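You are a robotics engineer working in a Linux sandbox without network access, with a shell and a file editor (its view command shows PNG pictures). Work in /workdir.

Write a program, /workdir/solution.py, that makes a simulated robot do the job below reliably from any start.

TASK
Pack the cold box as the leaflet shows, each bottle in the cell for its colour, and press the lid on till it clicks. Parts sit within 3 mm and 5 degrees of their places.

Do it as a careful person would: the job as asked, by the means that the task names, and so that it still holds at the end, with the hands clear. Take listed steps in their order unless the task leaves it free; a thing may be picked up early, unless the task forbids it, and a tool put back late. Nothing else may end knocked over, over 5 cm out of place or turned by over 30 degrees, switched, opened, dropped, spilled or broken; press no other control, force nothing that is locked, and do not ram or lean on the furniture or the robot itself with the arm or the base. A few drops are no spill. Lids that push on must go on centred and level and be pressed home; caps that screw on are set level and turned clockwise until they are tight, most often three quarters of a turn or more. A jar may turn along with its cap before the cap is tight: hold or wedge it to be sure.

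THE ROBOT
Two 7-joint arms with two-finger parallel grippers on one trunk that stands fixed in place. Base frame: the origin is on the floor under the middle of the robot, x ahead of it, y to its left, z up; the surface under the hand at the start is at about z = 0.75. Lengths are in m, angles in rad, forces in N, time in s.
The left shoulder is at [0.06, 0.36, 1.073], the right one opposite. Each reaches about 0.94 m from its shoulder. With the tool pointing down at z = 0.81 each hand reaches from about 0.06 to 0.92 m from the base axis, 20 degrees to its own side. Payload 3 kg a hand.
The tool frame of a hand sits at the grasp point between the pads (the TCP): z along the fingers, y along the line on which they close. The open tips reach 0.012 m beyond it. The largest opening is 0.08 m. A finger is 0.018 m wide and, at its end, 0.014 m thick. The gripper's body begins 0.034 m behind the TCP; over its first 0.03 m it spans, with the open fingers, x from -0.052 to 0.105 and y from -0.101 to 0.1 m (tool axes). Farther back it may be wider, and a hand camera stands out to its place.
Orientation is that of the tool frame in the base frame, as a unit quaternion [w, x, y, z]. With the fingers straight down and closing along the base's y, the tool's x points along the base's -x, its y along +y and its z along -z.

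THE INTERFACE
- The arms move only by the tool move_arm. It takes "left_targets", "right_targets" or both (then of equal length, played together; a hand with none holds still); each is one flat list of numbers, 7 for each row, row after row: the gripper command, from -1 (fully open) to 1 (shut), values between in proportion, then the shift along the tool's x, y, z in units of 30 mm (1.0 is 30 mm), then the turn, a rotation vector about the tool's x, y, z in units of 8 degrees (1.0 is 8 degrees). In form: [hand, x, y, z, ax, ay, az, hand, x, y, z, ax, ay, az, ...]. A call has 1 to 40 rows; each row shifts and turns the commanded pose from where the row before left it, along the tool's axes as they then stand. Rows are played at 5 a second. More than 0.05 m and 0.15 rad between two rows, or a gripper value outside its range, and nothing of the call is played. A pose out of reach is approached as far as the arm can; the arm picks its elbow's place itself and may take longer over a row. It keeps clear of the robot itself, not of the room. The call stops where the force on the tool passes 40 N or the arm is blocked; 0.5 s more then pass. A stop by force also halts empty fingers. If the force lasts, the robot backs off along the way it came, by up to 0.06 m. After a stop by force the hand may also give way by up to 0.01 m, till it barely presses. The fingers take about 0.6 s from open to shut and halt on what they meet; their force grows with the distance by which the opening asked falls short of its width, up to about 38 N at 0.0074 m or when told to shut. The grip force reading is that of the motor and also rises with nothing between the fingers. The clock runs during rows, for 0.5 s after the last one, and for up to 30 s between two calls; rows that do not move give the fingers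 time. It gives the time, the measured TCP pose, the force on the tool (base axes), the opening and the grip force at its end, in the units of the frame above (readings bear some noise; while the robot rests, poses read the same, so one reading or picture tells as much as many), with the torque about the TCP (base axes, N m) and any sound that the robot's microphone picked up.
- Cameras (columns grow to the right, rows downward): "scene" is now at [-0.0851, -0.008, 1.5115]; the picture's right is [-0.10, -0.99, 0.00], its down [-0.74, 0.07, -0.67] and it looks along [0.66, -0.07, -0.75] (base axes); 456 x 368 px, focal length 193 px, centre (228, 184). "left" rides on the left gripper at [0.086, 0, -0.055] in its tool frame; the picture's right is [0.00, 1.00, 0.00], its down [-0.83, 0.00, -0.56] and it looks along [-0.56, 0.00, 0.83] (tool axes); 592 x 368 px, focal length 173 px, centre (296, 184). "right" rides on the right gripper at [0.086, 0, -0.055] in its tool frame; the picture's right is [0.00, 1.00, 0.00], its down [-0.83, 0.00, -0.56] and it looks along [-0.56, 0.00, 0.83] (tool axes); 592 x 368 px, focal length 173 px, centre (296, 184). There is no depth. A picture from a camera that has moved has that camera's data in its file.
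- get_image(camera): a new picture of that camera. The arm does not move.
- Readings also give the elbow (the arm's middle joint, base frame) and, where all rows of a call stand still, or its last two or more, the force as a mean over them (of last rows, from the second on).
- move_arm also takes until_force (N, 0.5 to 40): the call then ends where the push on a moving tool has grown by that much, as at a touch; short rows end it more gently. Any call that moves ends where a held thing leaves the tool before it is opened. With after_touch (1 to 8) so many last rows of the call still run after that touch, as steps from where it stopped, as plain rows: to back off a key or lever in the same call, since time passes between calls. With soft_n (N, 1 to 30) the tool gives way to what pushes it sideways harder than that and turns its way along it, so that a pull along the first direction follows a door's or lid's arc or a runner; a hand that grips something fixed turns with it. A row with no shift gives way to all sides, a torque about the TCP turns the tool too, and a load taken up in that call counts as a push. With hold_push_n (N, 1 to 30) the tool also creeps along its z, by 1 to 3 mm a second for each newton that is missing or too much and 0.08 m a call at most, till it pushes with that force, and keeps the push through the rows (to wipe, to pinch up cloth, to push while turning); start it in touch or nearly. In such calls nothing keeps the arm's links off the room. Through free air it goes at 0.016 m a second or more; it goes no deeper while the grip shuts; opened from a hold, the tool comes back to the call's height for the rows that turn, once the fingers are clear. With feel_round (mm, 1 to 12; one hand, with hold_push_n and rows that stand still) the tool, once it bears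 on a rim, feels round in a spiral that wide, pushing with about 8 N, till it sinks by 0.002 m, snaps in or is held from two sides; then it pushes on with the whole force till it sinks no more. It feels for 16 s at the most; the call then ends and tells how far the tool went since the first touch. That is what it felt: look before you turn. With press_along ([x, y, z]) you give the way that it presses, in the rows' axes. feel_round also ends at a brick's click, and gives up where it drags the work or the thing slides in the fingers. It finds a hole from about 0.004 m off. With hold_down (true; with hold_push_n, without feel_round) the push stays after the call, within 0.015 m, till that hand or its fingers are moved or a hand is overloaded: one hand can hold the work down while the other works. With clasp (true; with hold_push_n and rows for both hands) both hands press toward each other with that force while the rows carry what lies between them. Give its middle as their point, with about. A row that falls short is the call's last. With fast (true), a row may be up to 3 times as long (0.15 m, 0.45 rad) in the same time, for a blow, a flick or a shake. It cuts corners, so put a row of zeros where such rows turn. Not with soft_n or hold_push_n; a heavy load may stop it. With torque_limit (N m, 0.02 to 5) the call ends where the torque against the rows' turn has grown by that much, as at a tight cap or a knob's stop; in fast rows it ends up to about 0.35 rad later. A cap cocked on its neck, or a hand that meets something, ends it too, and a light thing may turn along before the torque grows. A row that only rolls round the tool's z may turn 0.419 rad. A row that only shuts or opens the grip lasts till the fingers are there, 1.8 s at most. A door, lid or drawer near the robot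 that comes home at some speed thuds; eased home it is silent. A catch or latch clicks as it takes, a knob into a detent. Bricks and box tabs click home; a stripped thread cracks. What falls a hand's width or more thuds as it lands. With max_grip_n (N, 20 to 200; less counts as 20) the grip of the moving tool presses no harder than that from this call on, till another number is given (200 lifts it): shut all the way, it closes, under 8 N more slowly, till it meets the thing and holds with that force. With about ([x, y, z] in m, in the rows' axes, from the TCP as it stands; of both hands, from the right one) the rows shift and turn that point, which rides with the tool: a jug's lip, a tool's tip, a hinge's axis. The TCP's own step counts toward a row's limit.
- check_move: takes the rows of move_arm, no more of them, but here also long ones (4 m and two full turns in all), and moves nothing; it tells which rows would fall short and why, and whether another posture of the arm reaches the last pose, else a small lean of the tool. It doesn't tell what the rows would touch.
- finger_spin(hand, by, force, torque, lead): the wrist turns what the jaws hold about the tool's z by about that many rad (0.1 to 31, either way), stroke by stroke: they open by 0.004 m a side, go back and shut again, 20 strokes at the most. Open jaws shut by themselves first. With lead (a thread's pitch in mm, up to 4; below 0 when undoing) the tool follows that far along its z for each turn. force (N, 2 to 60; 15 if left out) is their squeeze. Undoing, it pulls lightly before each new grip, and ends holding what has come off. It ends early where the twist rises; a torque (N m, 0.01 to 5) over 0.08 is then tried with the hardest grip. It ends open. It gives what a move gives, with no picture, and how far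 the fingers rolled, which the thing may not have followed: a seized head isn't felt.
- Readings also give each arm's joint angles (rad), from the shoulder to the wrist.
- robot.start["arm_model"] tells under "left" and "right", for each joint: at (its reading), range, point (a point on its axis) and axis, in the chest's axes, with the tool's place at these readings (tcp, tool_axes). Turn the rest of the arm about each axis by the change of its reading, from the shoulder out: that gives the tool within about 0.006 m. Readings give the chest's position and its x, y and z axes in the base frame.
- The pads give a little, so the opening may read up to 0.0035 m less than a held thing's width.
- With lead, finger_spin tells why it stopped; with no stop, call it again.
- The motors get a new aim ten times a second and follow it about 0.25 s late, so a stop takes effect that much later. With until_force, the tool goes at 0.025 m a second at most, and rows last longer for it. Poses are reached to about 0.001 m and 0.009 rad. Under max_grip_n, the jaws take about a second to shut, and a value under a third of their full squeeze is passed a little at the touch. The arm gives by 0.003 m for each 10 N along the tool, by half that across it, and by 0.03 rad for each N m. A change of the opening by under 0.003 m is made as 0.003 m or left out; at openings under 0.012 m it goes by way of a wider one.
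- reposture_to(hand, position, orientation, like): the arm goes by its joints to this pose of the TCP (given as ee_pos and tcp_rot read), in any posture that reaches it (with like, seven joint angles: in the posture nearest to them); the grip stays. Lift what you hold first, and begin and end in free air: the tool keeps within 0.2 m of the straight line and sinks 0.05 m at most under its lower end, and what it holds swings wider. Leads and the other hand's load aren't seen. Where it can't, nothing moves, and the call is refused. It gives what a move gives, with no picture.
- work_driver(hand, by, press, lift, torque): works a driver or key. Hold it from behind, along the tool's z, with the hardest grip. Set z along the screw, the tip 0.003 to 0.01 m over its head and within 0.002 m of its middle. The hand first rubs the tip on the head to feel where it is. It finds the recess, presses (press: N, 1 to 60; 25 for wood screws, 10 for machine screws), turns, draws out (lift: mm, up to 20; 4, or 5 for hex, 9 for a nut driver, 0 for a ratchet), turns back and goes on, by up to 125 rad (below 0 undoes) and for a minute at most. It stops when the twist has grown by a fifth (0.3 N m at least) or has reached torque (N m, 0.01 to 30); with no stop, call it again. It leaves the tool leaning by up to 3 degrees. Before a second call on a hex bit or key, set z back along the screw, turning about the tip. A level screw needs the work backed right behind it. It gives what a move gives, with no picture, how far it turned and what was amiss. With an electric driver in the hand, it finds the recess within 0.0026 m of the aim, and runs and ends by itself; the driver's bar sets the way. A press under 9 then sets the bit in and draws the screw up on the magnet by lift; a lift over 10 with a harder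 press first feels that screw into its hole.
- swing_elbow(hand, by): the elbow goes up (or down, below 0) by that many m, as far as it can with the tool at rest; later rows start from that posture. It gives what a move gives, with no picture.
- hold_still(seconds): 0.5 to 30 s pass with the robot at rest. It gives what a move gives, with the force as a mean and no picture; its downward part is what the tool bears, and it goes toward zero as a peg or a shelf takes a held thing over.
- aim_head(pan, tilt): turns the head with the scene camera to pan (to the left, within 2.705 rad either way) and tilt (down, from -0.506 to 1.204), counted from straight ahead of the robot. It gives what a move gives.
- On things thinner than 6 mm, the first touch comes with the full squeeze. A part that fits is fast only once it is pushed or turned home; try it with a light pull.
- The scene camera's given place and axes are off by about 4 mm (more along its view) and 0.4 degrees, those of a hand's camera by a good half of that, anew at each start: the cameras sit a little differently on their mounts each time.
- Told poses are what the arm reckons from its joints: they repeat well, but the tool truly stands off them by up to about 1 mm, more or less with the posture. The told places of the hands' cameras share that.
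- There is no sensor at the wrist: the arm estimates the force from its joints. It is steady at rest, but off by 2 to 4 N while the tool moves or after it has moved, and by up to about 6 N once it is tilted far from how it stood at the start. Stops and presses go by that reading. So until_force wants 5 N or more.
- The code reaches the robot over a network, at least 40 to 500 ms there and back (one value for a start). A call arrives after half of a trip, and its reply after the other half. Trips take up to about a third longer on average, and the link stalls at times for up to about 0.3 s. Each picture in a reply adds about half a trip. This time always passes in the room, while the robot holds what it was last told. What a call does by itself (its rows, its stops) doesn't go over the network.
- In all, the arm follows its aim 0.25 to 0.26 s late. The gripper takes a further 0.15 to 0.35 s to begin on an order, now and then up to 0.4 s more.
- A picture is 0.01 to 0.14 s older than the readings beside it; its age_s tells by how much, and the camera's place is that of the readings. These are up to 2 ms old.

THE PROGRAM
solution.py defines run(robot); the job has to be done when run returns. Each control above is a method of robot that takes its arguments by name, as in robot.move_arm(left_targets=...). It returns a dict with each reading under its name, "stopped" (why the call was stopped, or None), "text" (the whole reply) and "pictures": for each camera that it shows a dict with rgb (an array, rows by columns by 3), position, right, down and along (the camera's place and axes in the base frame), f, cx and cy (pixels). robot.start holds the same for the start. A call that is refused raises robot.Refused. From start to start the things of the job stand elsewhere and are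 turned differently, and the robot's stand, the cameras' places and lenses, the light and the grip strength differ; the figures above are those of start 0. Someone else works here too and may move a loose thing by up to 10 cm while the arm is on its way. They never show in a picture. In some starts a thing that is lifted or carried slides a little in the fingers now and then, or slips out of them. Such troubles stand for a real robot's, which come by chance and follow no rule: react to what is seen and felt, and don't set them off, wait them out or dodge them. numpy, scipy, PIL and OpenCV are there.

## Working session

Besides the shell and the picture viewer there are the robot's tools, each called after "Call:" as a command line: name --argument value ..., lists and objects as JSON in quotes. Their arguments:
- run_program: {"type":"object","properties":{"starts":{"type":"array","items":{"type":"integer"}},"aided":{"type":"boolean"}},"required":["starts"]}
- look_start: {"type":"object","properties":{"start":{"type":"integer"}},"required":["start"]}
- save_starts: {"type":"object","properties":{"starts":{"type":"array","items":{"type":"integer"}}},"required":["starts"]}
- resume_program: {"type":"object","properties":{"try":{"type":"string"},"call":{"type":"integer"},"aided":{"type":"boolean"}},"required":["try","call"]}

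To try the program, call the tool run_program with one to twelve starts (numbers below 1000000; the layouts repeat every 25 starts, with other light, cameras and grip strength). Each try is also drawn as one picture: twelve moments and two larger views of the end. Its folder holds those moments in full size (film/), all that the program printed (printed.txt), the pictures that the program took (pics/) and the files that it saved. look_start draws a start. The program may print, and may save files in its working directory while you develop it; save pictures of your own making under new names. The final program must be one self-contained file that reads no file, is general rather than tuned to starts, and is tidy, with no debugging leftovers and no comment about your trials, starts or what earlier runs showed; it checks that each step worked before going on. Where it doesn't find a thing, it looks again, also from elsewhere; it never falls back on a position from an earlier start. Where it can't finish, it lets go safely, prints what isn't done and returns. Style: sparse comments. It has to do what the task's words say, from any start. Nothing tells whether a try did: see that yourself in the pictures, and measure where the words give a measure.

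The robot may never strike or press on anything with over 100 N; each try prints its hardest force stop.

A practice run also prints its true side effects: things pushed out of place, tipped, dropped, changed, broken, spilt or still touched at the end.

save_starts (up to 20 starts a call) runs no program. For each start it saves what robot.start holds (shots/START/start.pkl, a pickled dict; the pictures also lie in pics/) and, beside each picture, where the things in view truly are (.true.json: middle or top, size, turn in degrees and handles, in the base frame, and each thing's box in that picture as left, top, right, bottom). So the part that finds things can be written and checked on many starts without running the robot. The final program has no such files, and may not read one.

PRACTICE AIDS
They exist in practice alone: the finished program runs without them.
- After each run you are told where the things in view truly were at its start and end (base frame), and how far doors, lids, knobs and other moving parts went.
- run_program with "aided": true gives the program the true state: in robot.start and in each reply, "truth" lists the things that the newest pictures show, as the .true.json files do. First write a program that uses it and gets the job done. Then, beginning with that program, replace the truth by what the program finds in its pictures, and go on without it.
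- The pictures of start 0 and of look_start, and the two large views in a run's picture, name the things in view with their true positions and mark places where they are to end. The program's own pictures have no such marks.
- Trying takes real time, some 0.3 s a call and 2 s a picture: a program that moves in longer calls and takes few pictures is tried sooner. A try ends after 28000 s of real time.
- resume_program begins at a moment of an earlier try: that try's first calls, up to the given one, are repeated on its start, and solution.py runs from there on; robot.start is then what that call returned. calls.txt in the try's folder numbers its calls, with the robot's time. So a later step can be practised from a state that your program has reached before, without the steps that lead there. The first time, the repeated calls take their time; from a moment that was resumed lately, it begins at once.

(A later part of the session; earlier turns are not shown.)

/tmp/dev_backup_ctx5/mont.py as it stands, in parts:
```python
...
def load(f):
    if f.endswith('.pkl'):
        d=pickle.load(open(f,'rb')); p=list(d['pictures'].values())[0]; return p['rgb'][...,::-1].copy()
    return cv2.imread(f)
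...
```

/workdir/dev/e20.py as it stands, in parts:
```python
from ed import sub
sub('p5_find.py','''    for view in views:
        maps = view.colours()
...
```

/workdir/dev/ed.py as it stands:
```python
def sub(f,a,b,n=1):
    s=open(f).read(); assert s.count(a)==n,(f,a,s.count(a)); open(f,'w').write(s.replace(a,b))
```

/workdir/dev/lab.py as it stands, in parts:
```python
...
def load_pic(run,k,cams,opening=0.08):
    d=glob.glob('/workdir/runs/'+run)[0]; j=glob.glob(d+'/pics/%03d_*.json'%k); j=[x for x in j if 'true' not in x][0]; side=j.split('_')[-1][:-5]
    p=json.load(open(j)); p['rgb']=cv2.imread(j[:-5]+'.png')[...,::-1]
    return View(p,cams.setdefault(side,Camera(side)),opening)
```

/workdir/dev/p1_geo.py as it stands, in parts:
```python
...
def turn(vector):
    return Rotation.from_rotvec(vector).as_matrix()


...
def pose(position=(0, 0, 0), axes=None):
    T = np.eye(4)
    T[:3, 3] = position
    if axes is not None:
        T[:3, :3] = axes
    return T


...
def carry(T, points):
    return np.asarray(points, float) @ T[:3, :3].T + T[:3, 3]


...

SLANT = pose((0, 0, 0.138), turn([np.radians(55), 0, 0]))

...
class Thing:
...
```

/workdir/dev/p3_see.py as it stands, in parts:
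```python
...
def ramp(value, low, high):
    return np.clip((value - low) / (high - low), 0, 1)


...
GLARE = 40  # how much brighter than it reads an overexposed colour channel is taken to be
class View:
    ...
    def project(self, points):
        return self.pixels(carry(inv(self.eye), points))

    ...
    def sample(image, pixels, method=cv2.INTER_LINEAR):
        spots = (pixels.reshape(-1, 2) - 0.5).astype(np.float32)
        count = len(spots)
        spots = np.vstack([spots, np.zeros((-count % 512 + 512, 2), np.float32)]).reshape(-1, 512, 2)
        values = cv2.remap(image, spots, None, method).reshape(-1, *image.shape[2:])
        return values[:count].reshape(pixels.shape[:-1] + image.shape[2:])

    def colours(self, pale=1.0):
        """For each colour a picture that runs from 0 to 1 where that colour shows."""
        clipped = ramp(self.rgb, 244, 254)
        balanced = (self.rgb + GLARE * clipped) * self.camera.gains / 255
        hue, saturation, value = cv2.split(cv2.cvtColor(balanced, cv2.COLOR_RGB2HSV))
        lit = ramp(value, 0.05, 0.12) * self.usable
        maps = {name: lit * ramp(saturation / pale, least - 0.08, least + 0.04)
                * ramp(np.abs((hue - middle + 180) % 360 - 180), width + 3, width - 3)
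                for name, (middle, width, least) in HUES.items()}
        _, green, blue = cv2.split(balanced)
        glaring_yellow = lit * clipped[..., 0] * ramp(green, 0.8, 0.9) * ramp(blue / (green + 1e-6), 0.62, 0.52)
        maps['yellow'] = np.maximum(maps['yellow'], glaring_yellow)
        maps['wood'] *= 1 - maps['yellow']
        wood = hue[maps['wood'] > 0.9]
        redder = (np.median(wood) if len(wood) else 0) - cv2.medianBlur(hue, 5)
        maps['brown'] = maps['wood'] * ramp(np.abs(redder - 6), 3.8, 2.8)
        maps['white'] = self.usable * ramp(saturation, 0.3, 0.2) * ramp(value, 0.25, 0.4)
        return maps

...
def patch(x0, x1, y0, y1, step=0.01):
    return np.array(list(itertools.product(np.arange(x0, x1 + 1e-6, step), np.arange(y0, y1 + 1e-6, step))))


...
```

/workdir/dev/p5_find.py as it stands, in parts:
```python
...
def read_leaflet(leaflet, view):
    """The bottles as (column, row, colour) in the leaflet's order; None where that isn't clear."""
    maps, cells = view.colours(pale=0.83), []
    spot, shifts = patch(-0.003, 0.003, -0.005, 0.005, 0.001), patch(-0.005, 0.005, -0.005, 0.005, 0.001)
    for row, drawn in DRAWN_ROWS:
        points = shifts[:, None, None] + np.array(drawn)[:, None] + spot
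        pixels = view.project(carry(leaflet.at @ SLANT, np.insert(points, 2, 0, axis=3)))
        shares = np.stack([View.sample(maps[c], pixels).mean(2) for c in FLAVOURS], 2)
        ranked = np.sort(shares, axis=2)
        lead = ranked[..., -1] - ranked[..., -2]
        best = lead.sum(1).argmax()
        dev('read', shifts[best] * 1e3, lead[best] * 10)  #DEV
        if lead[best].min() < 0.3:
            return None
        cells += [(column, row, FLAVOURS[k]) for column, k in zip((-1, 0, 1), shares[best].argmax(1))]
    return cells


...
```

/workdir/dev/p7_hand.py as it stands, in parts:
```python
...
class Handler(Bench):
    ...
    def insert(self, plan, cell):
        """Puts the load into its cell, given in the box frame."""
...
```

View /workdir/v/a.png

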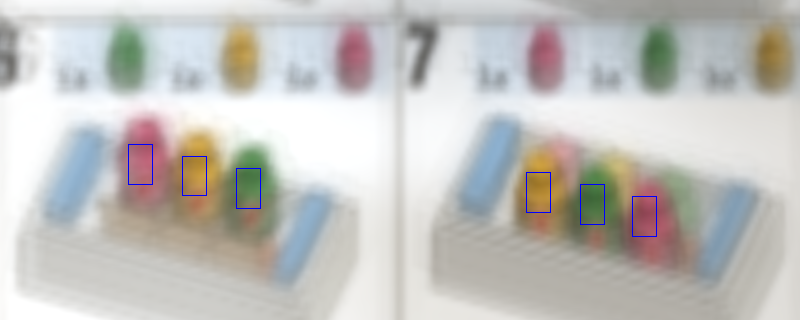

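```bash
cd /workdir/dev; export OMP_NUM_THREADS=1 OPENBLAS_NUM_THREADS=1; cp /workdir/v/leaf0.pkl /workdir/v/oldleaf0.pkl; cp /workdir/v/leaf1.pkl /workdir/v/oldleaf1.pkl; cat > e21.py <<'E'
from ed import sub
sub('p1_geo.py','SLANT = pose((0, 0, 0.138), turn([np.radians(55), 0, 0]))','SLANT = pose((0, 0, 0.142), turn([np.radians(60), 0, 0]))',1)
sub('p3_see.py','''    def colours(self, pale=1.0):
        """For each colour a picture that runs from 0 to 1 where that colour shows."""
        clipped = ramp(self.rgb, 244, 254)
        balanced = (self.rgb + GLARE * clipped) * self.camera.gains / 255
''','''    def colours(self, pale=1.0, white=None):
        """For each colour a picture that runs from 0 to 1 where that colour shows, given what white looks like."""
        clipped = ramp(self.rgb, 244, 254)
        gains = self.camera.gains if white is None else white.mean() / white
        balanced = (self.rgb + GLARE * clipped) * gains / 255
''',1)
sub('p5_find.py','''    maps, cells = view.colours(pale=0.83), []
''','''    def on_sheet(points):
        return view.project(carry(leaflet.at @ SLANT, np.insert(points, 2, 0, axis=-1)))

    paper = np.median(View.sample(view.rgb, on_sheet(patch(-0.1, 0.1, -0.06, 0, 0.004))), axis=0)
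    maps, cells = view.colours(pale=0.83, white=paper + 1), []
''',1)
sub('p5_find.py','''        points = shifts[:, None, None] + np.array(drawn)[:, None] + spot
        pixels = view.project(carry(leaflet.at @ SLANT, np.insert(points, 2, 0, axis=3)))
''','''        pixels = on_sheet(shifts[:, None, None] + np.array(drawn)[:, None] + spot)
''',1)
E
python e21.py; time (python t90.py 0 & python t90.py 1; wait); cat > t92.py <<'E'
from lab import *
import lab
o=sum([pickle.load(open('/workdir/v/leaf%d.pkl'%k,'rb')) for k in(0,1)],[])
a=np.array([[x[6][2]*1e3,x[6][3]*1e3,np.mean(x[5]),x[5][-1]] for x in o]); print(np.percentile(a,[0,5,25,50,75,95,100],axis=0).round(2))
log=[]; read_leaflet.__globals__['dev']=lambda *a: log.append(a); R=[]; C={}
for run,k,mount,gains,at,m,u in o:
    v=load_pic(run,k,{}); v.camera.mount=mount; v.camera.gains=gains; v.camera.known=True
    del log[:]; c=read_leaflet(Thing('leaflet',at),v); C.setdefault(str(c),[]).append(run)
    R.append((min(l[2].min() for l in log),run,[l[1].round() for l in log],[l[2].round(1) for l in log]))
R.sort(key=lambda r:r[0]); print({k:len(v) for k,v in C.items()})
for r in R[:8]: print(r)
print('median',R[len(R)//2][0]); print(np.mean([r[2] for r in R if len(r[2])==2],0),np.std([r[2] for r in R if len(r[2])==2],0))
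E
python t92.py; python t89.py
```

```text
[[-5.62 -4.31  0.87  0.91]
 [-5.2  -2.84  0.88  0.92]
 [-4.79 -1.65  0.89  0.94]
 [-4.57 -0.84  0.91  0.98]
 [-4.36  0.31  0.92  0.98]
 [-4.    1.49  0.96  0.98]
 [-3.66  5.73  0.96  0.98]]
{"[(-1, 1, 'pink'), (0, 1, 'yellow'), (1, 1, 'green'), (-1, -1, 'yellow'), (0, -1, 'green'), (1, -1, 'pink')]": 112}
(np.float32(7.70784), '061_start141', [array([5., 4.]), array([1., 3.])], [array([9.7, 8.6, 7.7], dtype=float32), array([8.8, 8.4, 8.7], dtype=float32)])
(np.float32(8.0166235), '051_start21', [array([4., 5.]), array([1., 3.])], [array([9.6, 9.5, 9.3], dtype=float32), array([9.4, 8. , 8.3], dtype=float32)])
(np.float32(8.038372), '076_start218', [array([4., 5.]), array([1., 3.])], [array([9. , 8.8, 8.6], dtype=float32), array([9.4, 8. , 8.7], dtype=float32)])
(np.float32(8.299888), '074_start198', [array([3., 4.]), array([0., 3.])], [array([9.2, 8.5, 8.3], dtype=float32), array([8.9, 8.9, 9.2], dtype=float32)])
(np.float32(8.335079), '056_start130', [array([4., 4.]), array([1., 3.])], [array([9.5, 8.5, 8.3], dtype=float32), array([8.9, 8.8, 8.5], dtype=float32)])
(np.float32(8.354726), '056_start125', [array([3., 4.]), array([-1.,  3.])], [array([9.6, 9. , 8.4], dtype=float32), array([9.3, 9.1, 8.7], dtype=float32)])
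(np.float32(8.422555), '075_start202', [array([4., 5.]), array([0., 3.])], [array([9.7, 8.8, 8.4], dtype=float32), array([9.3, 9.4, 9.3], dtype=float32)])
(np.float32(8.4559555), '073_start185', [array([4., 4.]), array([0., 3.])], [array([9.8, 8.8, 8.5], dtype=float32), array([9. , 9.2, 8.9], dtype=float32)])
median 8.977021
[[3.54464286 4.35714286]
 [0.21428571 2.98214286]] [[0.59594452 0.49744244]
 [0.57365637 0.40049396]]
    calib 0.02 0.945 -0.618 [-1.  -1.6 -4.4  4.7 -1.   0.6]
    calib 0.0006 0.946 -0.0204 [-1.  -1.3 -4.9  4.7 -1.   0.6]
[0.91700405 0.99902594 1.100494  ]
7 found 0.8883796814249199 [347. 219.  -5.] 0.13925909738311457
[np.float64(0.8114448899556029), np.float64(0.8863290798818243), np.float64(0.967741935483871), np.float64(0.982078853046595)] [ 0.14107063 -0.15136836  0.12551519 -1.91880296 -1.33350806 -1.38630298]
    read [4. 5.] [9.  8.8 8.6]
    read [1. 3.] [9.4 8.  8.7]
[(-1, 1, 'pink'), (0, 1, 'yellow'), (1, 1, 'green'), (-1, -1, 'yellow'), (0, -1, 'green'), (1, -1, 'pink')]
8 found 0.9274339847421301 [347. 219.  -5.] 0.04460024232838793
[np.float64(0.8864160205783516), np.float64(0.967741935483871), np.float64(0.982078853046595), np.float64(0.9793388429752066)] [ 0.33145659  0.09596089  0.17809098  0.23365736 -0.67427177  0.2655071 ]
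    read [4. 5.] [8.6 9.  9.1]
    read [1. 3.] [9.8 8.7 9.2]
[(-1, 1, 'pink'), (0, 1, 'yellow'), (1, 1, 'green'), (-1, -1, 'yellow'), (0, -1, 'green'), (1, -1, 'pink')]
9 found 0.9285020909299794 [346. 224. -11.] 0.15509038195542402
[np.float64(0.9671052631578947), np.float64(0.9818840579710145), np.float64(0.9795892181098461), np.float64(0.9692687348083213)] [-3.27790434 -3.21972547  1.21345893  0.75848795 -2.18339985 -1.51673296]
    read [5. 5.] [5.8 6.4 5.7]
    read [5. 5.] [8.8 6.5 7.1]
[(-1, 1, 'pink'), (0, 1, 'yellow'), (1, 1, 'green'), (-1, -1, 'yellow'), (0, -1, 'green'), (1, -1, 'pink')]
real	2m34.741s
user	4m59.185s
sys	0m4.976s
```

```bash
cd /workdir/dev; ls; grep -n "SLANT\|DRAWN_ROWS" p*.py; cat build.sh; cat t90.py t92.py t89.py
```

```text
base0.py
bd.py
build.sh
chk.py
crop.py
devhead.py
drop.py
drop2.py
e1.py
e10.py
e11.py
e12.py
e13.py
e2.py
e20.py
e21.py
e3.py
e4.py
e5.py
e6.py
e7.py
e8.py
e9.py
ed.py
lab.py
lab_old.py
lg.sh
m1.py
m2.py
meas.py
meas2.py
mont.py
mp.py
mv.py
p1_geo.py
p2_arm.py
p3_see.py
p4_move.py
p5_find.py
p6_bench.py
p7_hand.py
p8_job.py
r43.sh
res.py
slip.py
t0.py
t1.py
t10.py
t11.py
t12.py
t13.py
t14.py
t15.py
t16.py
t17.py
t18.py
t19.py
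t2.py
t20.py
t21.py
t22.py
t23.py
t24.py
t25.py
t26.py
t27.py
t28.py
t3.py
t30.py
t31.py
t32.py
t33.py
t4.py
t40.py
t41.py
t42.py
t43.py
t44.py
t45.py
t46.py
t47.py
t5.py
t50.py
t51.py
t52.py
t53.py
t54.py
t55.py
t56.py
t57.py
t58.py
t59.py
t6.py
t60.py
t61.py
t62.py
t63.py
t64.py
t65.py
t7.py
t70.py
t71.py
t72.py
t73.py
t74.py
t75.py
t76.py
t77.py
t8.py
t80.py
t81.py
t82.py
t83.py
t84.py
t85.py
t86.py
t87.py
t88.py
t89.py
t9.py
t90.py
t91.py
t92.py
util.py
x.py
x_off.py
p1_geo.py:266:SLANT = pose((0, 0, 0.142), turn([np.radians(60), 0, 0]))
p1_geo.py:271:    sheet, foot = block(-x, x, -y, y, -0.02, 0) @ inv(SLANT), block(-x, x, 0.0, 0.1, 0, 0.12)
p1_geo.py:272:    return Shape(carry(SLANT, outline(x, y, 0)), [sheet, foot], carry(SLANT, skin(-x, x, -y, y, -0.02, 0, 0.1)))
p5_find.py:97:    face = carry(SLANT, np.insert(patch(-0.19, 0.19, -0.14, 0.14, 0.093), 2, 0, axis=1))
p5_find.py:104:DRAWN_ROWS = ((1, ((-0.065, -0.016), (-0.0515, -0.019), (-0.038, -0.022))),
p5_find.py:111:        return view.project(carry(leaflet.at @ SLANT, np.insert(points, 2, 0, axis=-1)))
p5_find.py:116:    for row, drawn in DRAWN_ROWS:
p6_bench.py:169:            steps = carry(fit.at @ SLANT, (0, -0.02, 0))
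#!/bin/bash
# build.sh [extra files]: development build; build.sh final: tidy build
cd /workdir/dev
if [ "$1" = final ]; then cat p[0-9]_*.py | grep -v '#DEV$' | sed -e :a -e '/^\n*$/{$d;N;ba' -e '}' > ../solution.py; else cat p[0-9]_*.py devhead.py "$@" > ../solution.py; fi
python -m py_compile ../solution.py && rm -rf ../__pycache__; wc -l ../solution.py
"""collect leaflet views (pose fitted as in the run) from many runs"""
from lab import *
import lab
lab.VERB=False
part=int(sys.argv[1]); out=[]
ds=sorted(sum([glob.glob('/workdir/runs/%s_*'%r) for r in('048','051','054','056','061','070','073','074','075','076')],[]))[part::2]
for d in ds:
    run=d.split('/')[-1]; n=int(run.split('start')[1]); B=true_box(n); cams={}
    P=sorted([(int(j.split('/')[-1].split('_')[0]),j.split('_')[-1][:-5],json.load(open(j))) for j in glob.glob(d+'/pics/0[0-3]*.json') if 'scene' not in j and 'true' not in j and '/000_' not in j],key=lambda p:p[0])
    if len(P)<8: continue
    P=[p for p in P if p[1]==P[0][1]]; c=carry(B,(.35,.24,.12))
    i=min(range(3,min(len(P),10)),key=lambda i:np.linalg.norm(np.array(P[i][2]['position'])+.2*np.array(P[i][2]['along'])-c))
    V=[load_pic(run,k,cams) for k,_,_ in P[:i+1]]
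    box=Thing('box',B); board=Thing('board',B); things=[box,board,Thing('backdrop',B)]
    calibrate(box,V[:3],things[1:]); things+=[Thing(kind,B@flat(x,y,0,yaw)) for kind,x,y,yaw in HOLDERS]
    fit=find_leaflet(board,V[:-1],things); f=Fit(SHAPES['leaflet'],fit.at,(0.004, 0.004, 0.003, 0.02, 0.003, 0.02),V[-4:],things)
    out.append((run,P[i][0],V[-1].camera.mount,V[-1].camera.gains,f.at,f.matches,untwist(inv(B)@f.at)))
pickle.dump(out,open('/workdir/v/leaf%d.pkl'%part,'wb'))
from lab import *
import lab
o=sum([pickle.load(open('/workdir/v/leaf%d.pkl'%k,'rb')) for k in(0,1)],[])
a=np.array([[x[6][2]*1e3,x[6][3]*1e3,np.mean(x[5]),x[5][-1]] for x in o]); print(np.percentile(a,[0,5,25,50,75,95,100],axis=0).round(2))
log=[]; read_leaflet.__globals__['dev']=lambda *a: log.append(a); R=[]; C={}
for run,k,mount,gains,at,m,u in o:
    v=load_pic(run,k,{}); v.camera.mount=mount; v.camera.gains=gains; v.camera.known=True
    del log[:]; c=read_leaflet(Thing('leaflet',at),v); C.setdefault(str(c),[]).append(run)
    R.append((min(l[2].min() for l in log),run,[l[1].round() for l in log],[l[2].round(1) for l in log]))
R.sort(key=lambda r:r[0]); print({k:len(v) for k,v in C.items()})
for r in R[:8]: print(r)
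print('median',R[len(R)//2][0]); print(np.mean([r[2] for r in R if len(r[2])==2],0),np.std([r[2] for r in R if len(r[2])==2],0))
from lab import *
run='076_start218'; cams={}; B=true_box(218)
ks=sorted(int(f.split('/')[-1][:3]) for f in glob.glob('/workdir/runs/'+run+'/pics/*_right.png'))[1:]
box=Thing('box',B); board=Thing('board',B); things=[box,board,Thing('backdrop',B)]
V=[load_pic(run,k,cams) for k in ks]
calibrate(box,V[:3],things[1:]); print(cams['right'].gains)
things+=[Thing(kind,B@flat(x,y,0,yaw)) for kind,x,y,yaw in HOLDERS]
ims=[]
for n in range(7,len(V)):
    fit=find_leaflet(board,V[:n],things); L=Thing('leaflet',fit.at)
    print(n,'found',fit.match,(carry(inv(B),fit.at[:3,3])*1e3).round(),np.degrees(yaw_of(inv(B)@fit.at)))
    f=Fit(L.shape,fit.at,(0.004, 0.004, 0.003, 0.02, 0.003, 0.02),V[:n+1][-4:],things); L.at=f.at; print(f.matches,f.moved*1e3)
    print(read_leaflet(L,V[n]))
    im=overlay(V[n],[L],s=1,crop=False)
    x,y=np.meshgrid(np.arange(-.12,.12,.0005),np.arange(.045,-.075,-.0005)); px=V[n].project(carry(L.at@SLANT,np.stack([x,y,0*x],-1)))
    r=np.clip(View.sample(V[n].rgb,px)[...,::-1],0,255).astype(np.uint8).copy()
    for _,d in DRAWN_ROWS:
        for a,b in d: cv2.circle(r,(int((a+.12)/.0005),int((.045-b)/.0005)),2,(255,0,0),-1)
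    ims.append(np.hstack([im,np.pad(r,((0,368-r.shape[0]),(0,0),(0,0)))]))
cv2.imwrite('/workdir/v/a.png',np.vstack(ims))
```

```bash
cd /workdir/dev; sed -n 255,275p p1_geo.py; sed -n 85,140p p5_find.py; sed -n 155,195p p6_bench.py
```

```text
                        lines.append(line + self.centre)
        return np.array(lines).reshape(-1, 2, 3)


def lid_shape():
    x, y = 0.1342, 0.0666
    span = (-x, x, -y, y, 0, LID_BODY)
    lines = outline(x, y, 0) + outline(x, y, LID_BODY) + posts(x, y, 0, LID_BODY)
    return Rounded((0.045, 0.013, 0.013), LID_BODY - 0.0042, 0.003, lines, [block(*span)], skin(*span, 0.025))


SLANT = pose((0, 0, 0.142), turn([np.radians(60), 0, 0]))


def leaflet_shape():
    x, y = 0.21, 0.162
    sheet, foot = block(-x, x, -y, y, -0.02, 0) @ inv(SLANT), block(-x, x, 0.0, 0.1, 0, 0.12)
    return Shape(carry(SLANT, outline(x, y, 0)), [sheet, foot], carry(SLANT, skin(-x, x, -y, y, -0.02, 0, 0.1)))


# Holders on the packing board: the part that stands in it, and its place in the box frame.
            layer = np.round(np.arctan2(run[..., 1], run[..., 0]) * 8 / np.pi).astype(int) % 8
            total[k] += picture[row[:, :n], col[:, :n], layer].mean(1)
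            shown[k] += view.usable[row[:, :n], col[:, :n]].mean(1)
            coloured[k] += tint[row[:, n:], col[:, n:]].mean(1)
            looked[k] += view.usable[row[:, n:], col[:, n:]].mean(1)
    scores = np.full((len(yaws), *allowed.shape), -9.0)
    scores[:, allowed] = total / (shown + 0.5) + 0.6 * coloured / (looked + 0.5)
    return [T for _, T in plane.peaks(scores, yaws, z, count, 0.025)]


def find_leaflet(board, views, things):
    plane, shape = Plane(board.at, -0.6, 0.7, 0.1, 0.45, 0.012), SHAPES['leaflet']
    face = carry(SLANT, np.insert(patch(-0.19, 0.19, -0.14, 0.14, 0.093), 2, 0, axis=1))
    guesses = search_edges(shape.lines, face, 'white', plane, -BOARD_THICK, np.radians(np.arange(-24, 25, 4)), views, 4,
                           np.ones(plane.x.shape, bool))
    return best_fit(shape, guesses, (0.012, 0.012, 0.002, 0.015, 0.003, 0.04), views, things)


# Where the leaflet's two bottle steps draw the left, middle and right bottle: across and up the sheet.
DRAWN_ROWS = ((1, ((-0.065, -0.016), (-0.0515, -0.019), (-0.038, -0.022))),
              (-1, ((0.0345, -0.023), (0.048, -0.026), (0.061, -0.029))))


def read_leaflet(leaflet, view):
    """The bottles as (column, row, colour) in the leaflet's order; None where that isn't clear."""
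    def on_sheet(points):
        return view.project(carry(leaflet.at @ SLANT, np.insert(points, 2, 0, axis=-1)))

    paper = np.median(View.sample(view.rgb, on_sheet(patch(-0.1, 0.1, -0.06, 0, 0.004))), axis=0)
    maps, cells = view.colours(pale=0.83, white=paper + 1), []
    spot, shifts = patch(-0.003, 0.003, -0.005, 0.005, 0.001), patch(-0.005, 0.005, -0.005, 0.005, 0.001)
    for row, drawn in DRAWN_ROWS:
        pixels = on_sheet(shifts[:, None, None] + np.array(drawn)[:, None] + spot)
        shares = np.stack([View.sample(maps[c], pixels).mean(2) for c in FLAVOURS], 2)
        ranked = np.sort(shares, axis=2)
        lead = ranked[..., -1] - ranked[..., -2]
        best = lead.sum(1).argmax()
        dev('read', shifts[best] * 1e3, lead[best] * 10)  #DEV
        if lead[best].min() < 0.3:
            return None
        cells += [(column, row, FLAVOURS[k]) for column, k in zip((-1, 0, 1), shares[best].argmax(1))]
    return cells


def find_lid(board, views, things):
    plane = Plane(board.at, -0.55, 0.55, -0.25, 0.2, 0.008)
    allowed = (np.abs(plane.x) > 0.19) | (np.abs(plane.y) > 0.12)
    for view in views:
        allowed &= View.sample(view.usable, view.project(plane.points(LID_BODY))) > 0
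    if not allowed.any():
        return None
    lines = outline(0.1342, 0.0666, LID_BODY) + outline(0.1342, 0.0666, 0) + outline(0.0444, 0.0126, LID_TOP)
    face = np.insert(patch(-0.11, 0.11, -0.045, 0.045, 0.044), 2, LID_BODY, axis=1)
    guesses = search_edges(lines, face, 'white', plane, 0, np.radians(np.arange(0, 180, 5)), views, 5, allowed)
    return best_fit(SHAPES['lid'], guesses, (0.01, 0.01, 0.004, 0.03, 0.03, 0.08), views, things)

        self.board.at = self.backdrop.at = self.box.at
        self.things += [Thing(kind, self.place_of(x, y, 0, yaw)) for kind, x, y, yaw in HOLDERS]
        views += self.look_round(BOTTLE_SIGHTS, arm)
        self.things.remove(unseen)
        cells = self.study_leaflet(arm, views)
        self.seek_bottles([colour for *_, colour in cells], views)
        self.seek_lid()
        return cells

    def study_leaflet(self, arm, views):
        for distance, aside in ((0.2, 0), (0.17, 0.3), (0.25, -0.3)):
            fit = find_leaflet(self.board, views, self.others(self.leaflet))
            self.leaflet = self.leaflet or Thing('leaflet', fit.at)
            self.leaflet.at, self.things = fit.at, self.others(self.leaflet) + [self.leaflet]
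            steps = carry(fit.at @ SLANT, (0, -0.02, 0))
            for view in self.look(arm, steps, distance, yaw_of(fit.at) + np.pi / 2 + aside, 0.85):
                views.append(view)
                self.leaflet.at = Fit(self.leaflet.shape, fit.at, (0.004, 0.004, 0.003, 0.02, 0.003, 0.02), views[-4:],
                                      self.others(self.leaflet)).at
                cells = read_leaflet(self.leaflet, view)
                if cells:
                    return cells
        raise Trouble('the leaflet cannot be read')

    def loose(self, name):
        return [t for t in self.things if name in (t.name, t.kind) and not t.packed]

    def seek_bottles(self, wanted, views):
        """Finds the loose bottles, looking from more places while one of the wanted colours is missing."""
        views = list(views)
        for sights in ([], *FURTHER_SIGHTS):
            views += self.look_round(sights)
            self.things = self.others(*self.loose('bottle'))
            self.things += find_bottles(self.board, views, self.things, wanted)
            missing = list(wanted)
            for bottle in self.loose('bottle'):
                missing.remove(bottle.colour)
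            if all([self.pick_out(Thing('bottle', None, colour), views) for colour in missing]):
                return

    def pick_out(self, thing, views):
```

```bash
cd /workdir/dev; python - <<'E'
from ed import sub
sub('p1_geo.py',"pose((0, 0, 0.142), turn","pose((0, 0, 0.1465), turn",1)
sub('p5_find.py',"""DRAWN_ROWS = ((1, ((-0.065, -0.016), (-0.0515, -0.019), (-0.038, -0.022))),
              (-1, ((0.0345, -0.023), (0.048, -0.026), (0.061, -0.029))))""","""DRAWN_ROWS = ((1, ((-0.0615, -0.0115), (-0.048, -0.0145), (-0.0345, -0.0175))),
              (-1, ((0.0347, -0.02), (0.048, -0.023), (0.061, -0.026))))""",1)
E
grep -n "0.1465\|0.0615" p*.py; time (python t90.py 0 & python t90.py 1; wait); python t92.py; python t89.py
```

```text
p1_geo.py:266:SLANT = pose((0, 0, 0.1465), turn([np.radians(60), 0, 0]))
p5_find.py:104:DRAWN_ROWS = ((1, ((-0.0615, -0.0115), (-0.048, -0.0145), (-0.0345, -0.0175))),
[[-10.12  -4.31   0.87   0.91]
 [ -9.69  -2.84   0.88   0.92]
 [ -9.29  -1.65   0.89   0.94]
 [ -9.07  -0.82   0.91   0.98]
 [ -8.86   0.3    0.92   0.98]
 [ -8.5    1.48   0.96   0.98]
 [ -8.15   5.73   0.96   0.98]]
{"[(-1, 1, 'pink'), (0, 1, 'yellow'), (1, 1, 'green'), (-1, -1, 'yellow'), (0, -1, 'green'), (1, -1, 'pink')]": 112}
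(np.float32(8.017239), '051_start21', [array([0., 0.]), array([1., 0.])], [array([9.4, 9.3, 9.5], dtype=float32), array([9.3, 8. , 8.3], dtype=float32)])
(np.float32(8.028114), '076_start218', [array([1., 0.]), array([1., 0.])], [array([9.3, 9.1, 8.3], dtype=float32), array([9.4, 8. , 8.7], dtype=float32)])
(np.float32(8.069319), '074_start198', [array([0., 0.]), array([0., 0.])], [array([9.6, 8.6, 8.1], dtype=float32), array([8.9, 8.9, 9.2], dtype=float32)])
(np.float32(8.228048), '061_start141', [array([1., 0.]), array([1., 0.])], [array([9.4, 8.7, 8.2], dtype=float32), array([8.9, 8.4, 8.7], dtype=float32)])
(np.float32(8.237861), '076_start221', [array([1., 1.]), array([0., 1.])], [array([9.9, 9.7, 9.2], dtype=float32), array([9.9, 8.7, 8.2], dtype=float32)])
(np.float32(8.399603), '056_start130', [array([0., 0.]), array([1., 0.])], [array([9. , 8.4, 8.4], dtype=float32), array([8.8, 8.8, 8.5], dtype=float32)])
(np.float32(8.471111), '054_start116', [array([ 0., -1.]), array([0., 0.])], [array([9.6, 8.8, 8.7], dtype=float32), array([9.2, 9.1, 8.5], dtype=float32)])
(np.float32(8.4986515), '056_start127', [array([-1.,  0.]), array([-1.,  0.])], [array([9.5, 9.3, 9.3], dtype=float32), array([9.5, 9.1, 8.5], dtype=float32)])
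median 8.957775
[[ 0.03571429 -0.0625    ]
 [ 0.15178571 -0.00892857]] [[0.54981444 0.42847841]
 [0.58568979 0.38949454]]
    calib 0.02 0.945 -0.618 [-1.  -1.6 -4.4  4.7 -1.   0.6]
    calib 0.0006 0.946 -0.0204 [-1.  -1.3 -4.9  4.7 -1.   0.6]
[0.91700405 0.99902594 1.100494  ]
7 found 0.8928737902028313 [347. 219.  -9.] 0.13498450329771444
[np.float64(0.811196553610934), np.float64(0.8859317832915433), np.float64(0.967741935483871), np.float64(0.982078853046595)] [ 0.15632132 -0.10008122 -0.02469657 -2.12599006 -1.26054663 -1.31436364]
    read [1. 0.] [9.3 9.1 8.3]
    read [1. 0.] [9.4 8.  8.7]
[(-1, 1, 'pink'), (0, 1, 'yellow'), (1, 1, 'green'), (-1, -1, 'yellow'), (0, -1, 'green'), (1, -1, 'pink')]
8 found 0.9296957711001423 [347. 219.  -9.] 0.04436561609710373
[np.float64(0.8920783696631933), np.float64(0.967741935483871), np.float64(0.982078853046595), np.float64(0.9793388429752066)] [ 0.33832204  0.10836151  0.09305202  0.19894411 -0.64775382  0.26898679]
    read [1. 0.] [9.  9.2 8.8]
    read [1. 0.] [9.8 8.7 9.2]
[(-1, 1, 'pink'), (0, 1, 'yellow'), (1, 1, 'green'), (-1, -1, 'yellow'), (0, -1, 'green'), (1, -1, 'pink')]
9 found 0.9452932873085438 [347. 219.  -9.] 0.044955100323847405
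[np.float64(0.9675324675324676), np.float64(0.982078853046595), np.float64(0.9793388429752066), np.float64(0.9724770642201835)] [ 0.24702365  0.16232083 -0.01167348 -0.53374489  0.23157496  0.22102218]
    read [0. 0.] [8.9 8.  8.3]
    read [ 0. -1.] [8.8 6.3 7.6]
[(-1, 1, 'pink'), (0, 1, 'yellow'), (1, 1, 'green'), (-1, -1, 'yellow'), (0, -1, 'green'), (1, -1, 'pink')]
real	3m35.954s
user	7m1.732s
sys	0m4.814s
```

```bash
cd /workdir/dev; ./build.sh final; awk 'length>120' ../solution.py | wc -l; grep -n "dev(\|DEV\|truth\|open(" ../solution.py; diff ../keep/v074/solution.py ../solution.py; mkdir -p ../keep/v077; cp ../solution.py p[0-9]_*.py ../keep/v077/
```

```text
2346 ../solution.py
0
266c266
< SLANT = pose((0, 0, 0.138), turn([np.radians(55), 0, 0]))
---
> SLANT = pose((0, 0, 0.1465), turn([np.radians(60), 0, 0]))
654,655c654,655
<     def colours(self, pale=1.0):
<         """For each colour a picture that runs from 0 to 1 where that colour shows."""
---
>     def colours(self, pale=1.0, white=None):
>         """For each colour a picture that runs from 0 to 1 where that colour shows, given what white looks like."""
657c657,658
<         balanced = (self.rgb + GLARE * clipped) * self.camera.gains / 255
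---
>         gains = self.camera.gains if white is None else white.mean() / white
>         balanced = (self.rgb + GLARE * clipped) * gains / 255
1252,1253c1253,1254
< DRAWN_ROWS = ((1, ((-0.065, -0.016), (-0.0515, -0.019), (-0.038, -0.022))),
<               (-1, ((0.0345, -0.023), (0.048, -0.026), (0.061, -0.029))))
---
> DRAWN_ROWS = ((1, ((-0.0615, -0.0115), (-0.048, -0.0145), (-0.0345, -0.0175))),
>               (-1, ((0.0347, -0.02), (0.048, -0.023), (0.061, -0.026))))
1258c1259,1263
<     maps, cells = view.colours(pale=0.83), []
---
>     def on_sheet(points):
>         return view.project(carry(leaflet.at @ SLANT, np.insert(points, 2, 0, axis=-1)))
> 
>     paper = np.median(View.sample(view.rgb, on_sheet(patch(-0.1, 0.1, -0.06, 0, 0.004))), axis=0)
>     maps, cells = view.colours(pale=0.83, white=paper + 1), []
1261,1262c1266
<         points = shifts[:, None, None] + np.array(drawn)[:, None] + spot
<         pixels = view.project(carry(leaflet.at @ SLANT, np.insert(points, 2, 0, axis=3)))
---
>         pixels = on_sheet(shifts[:, None, None] + np.array(drawn)[:, None] + spot)
```

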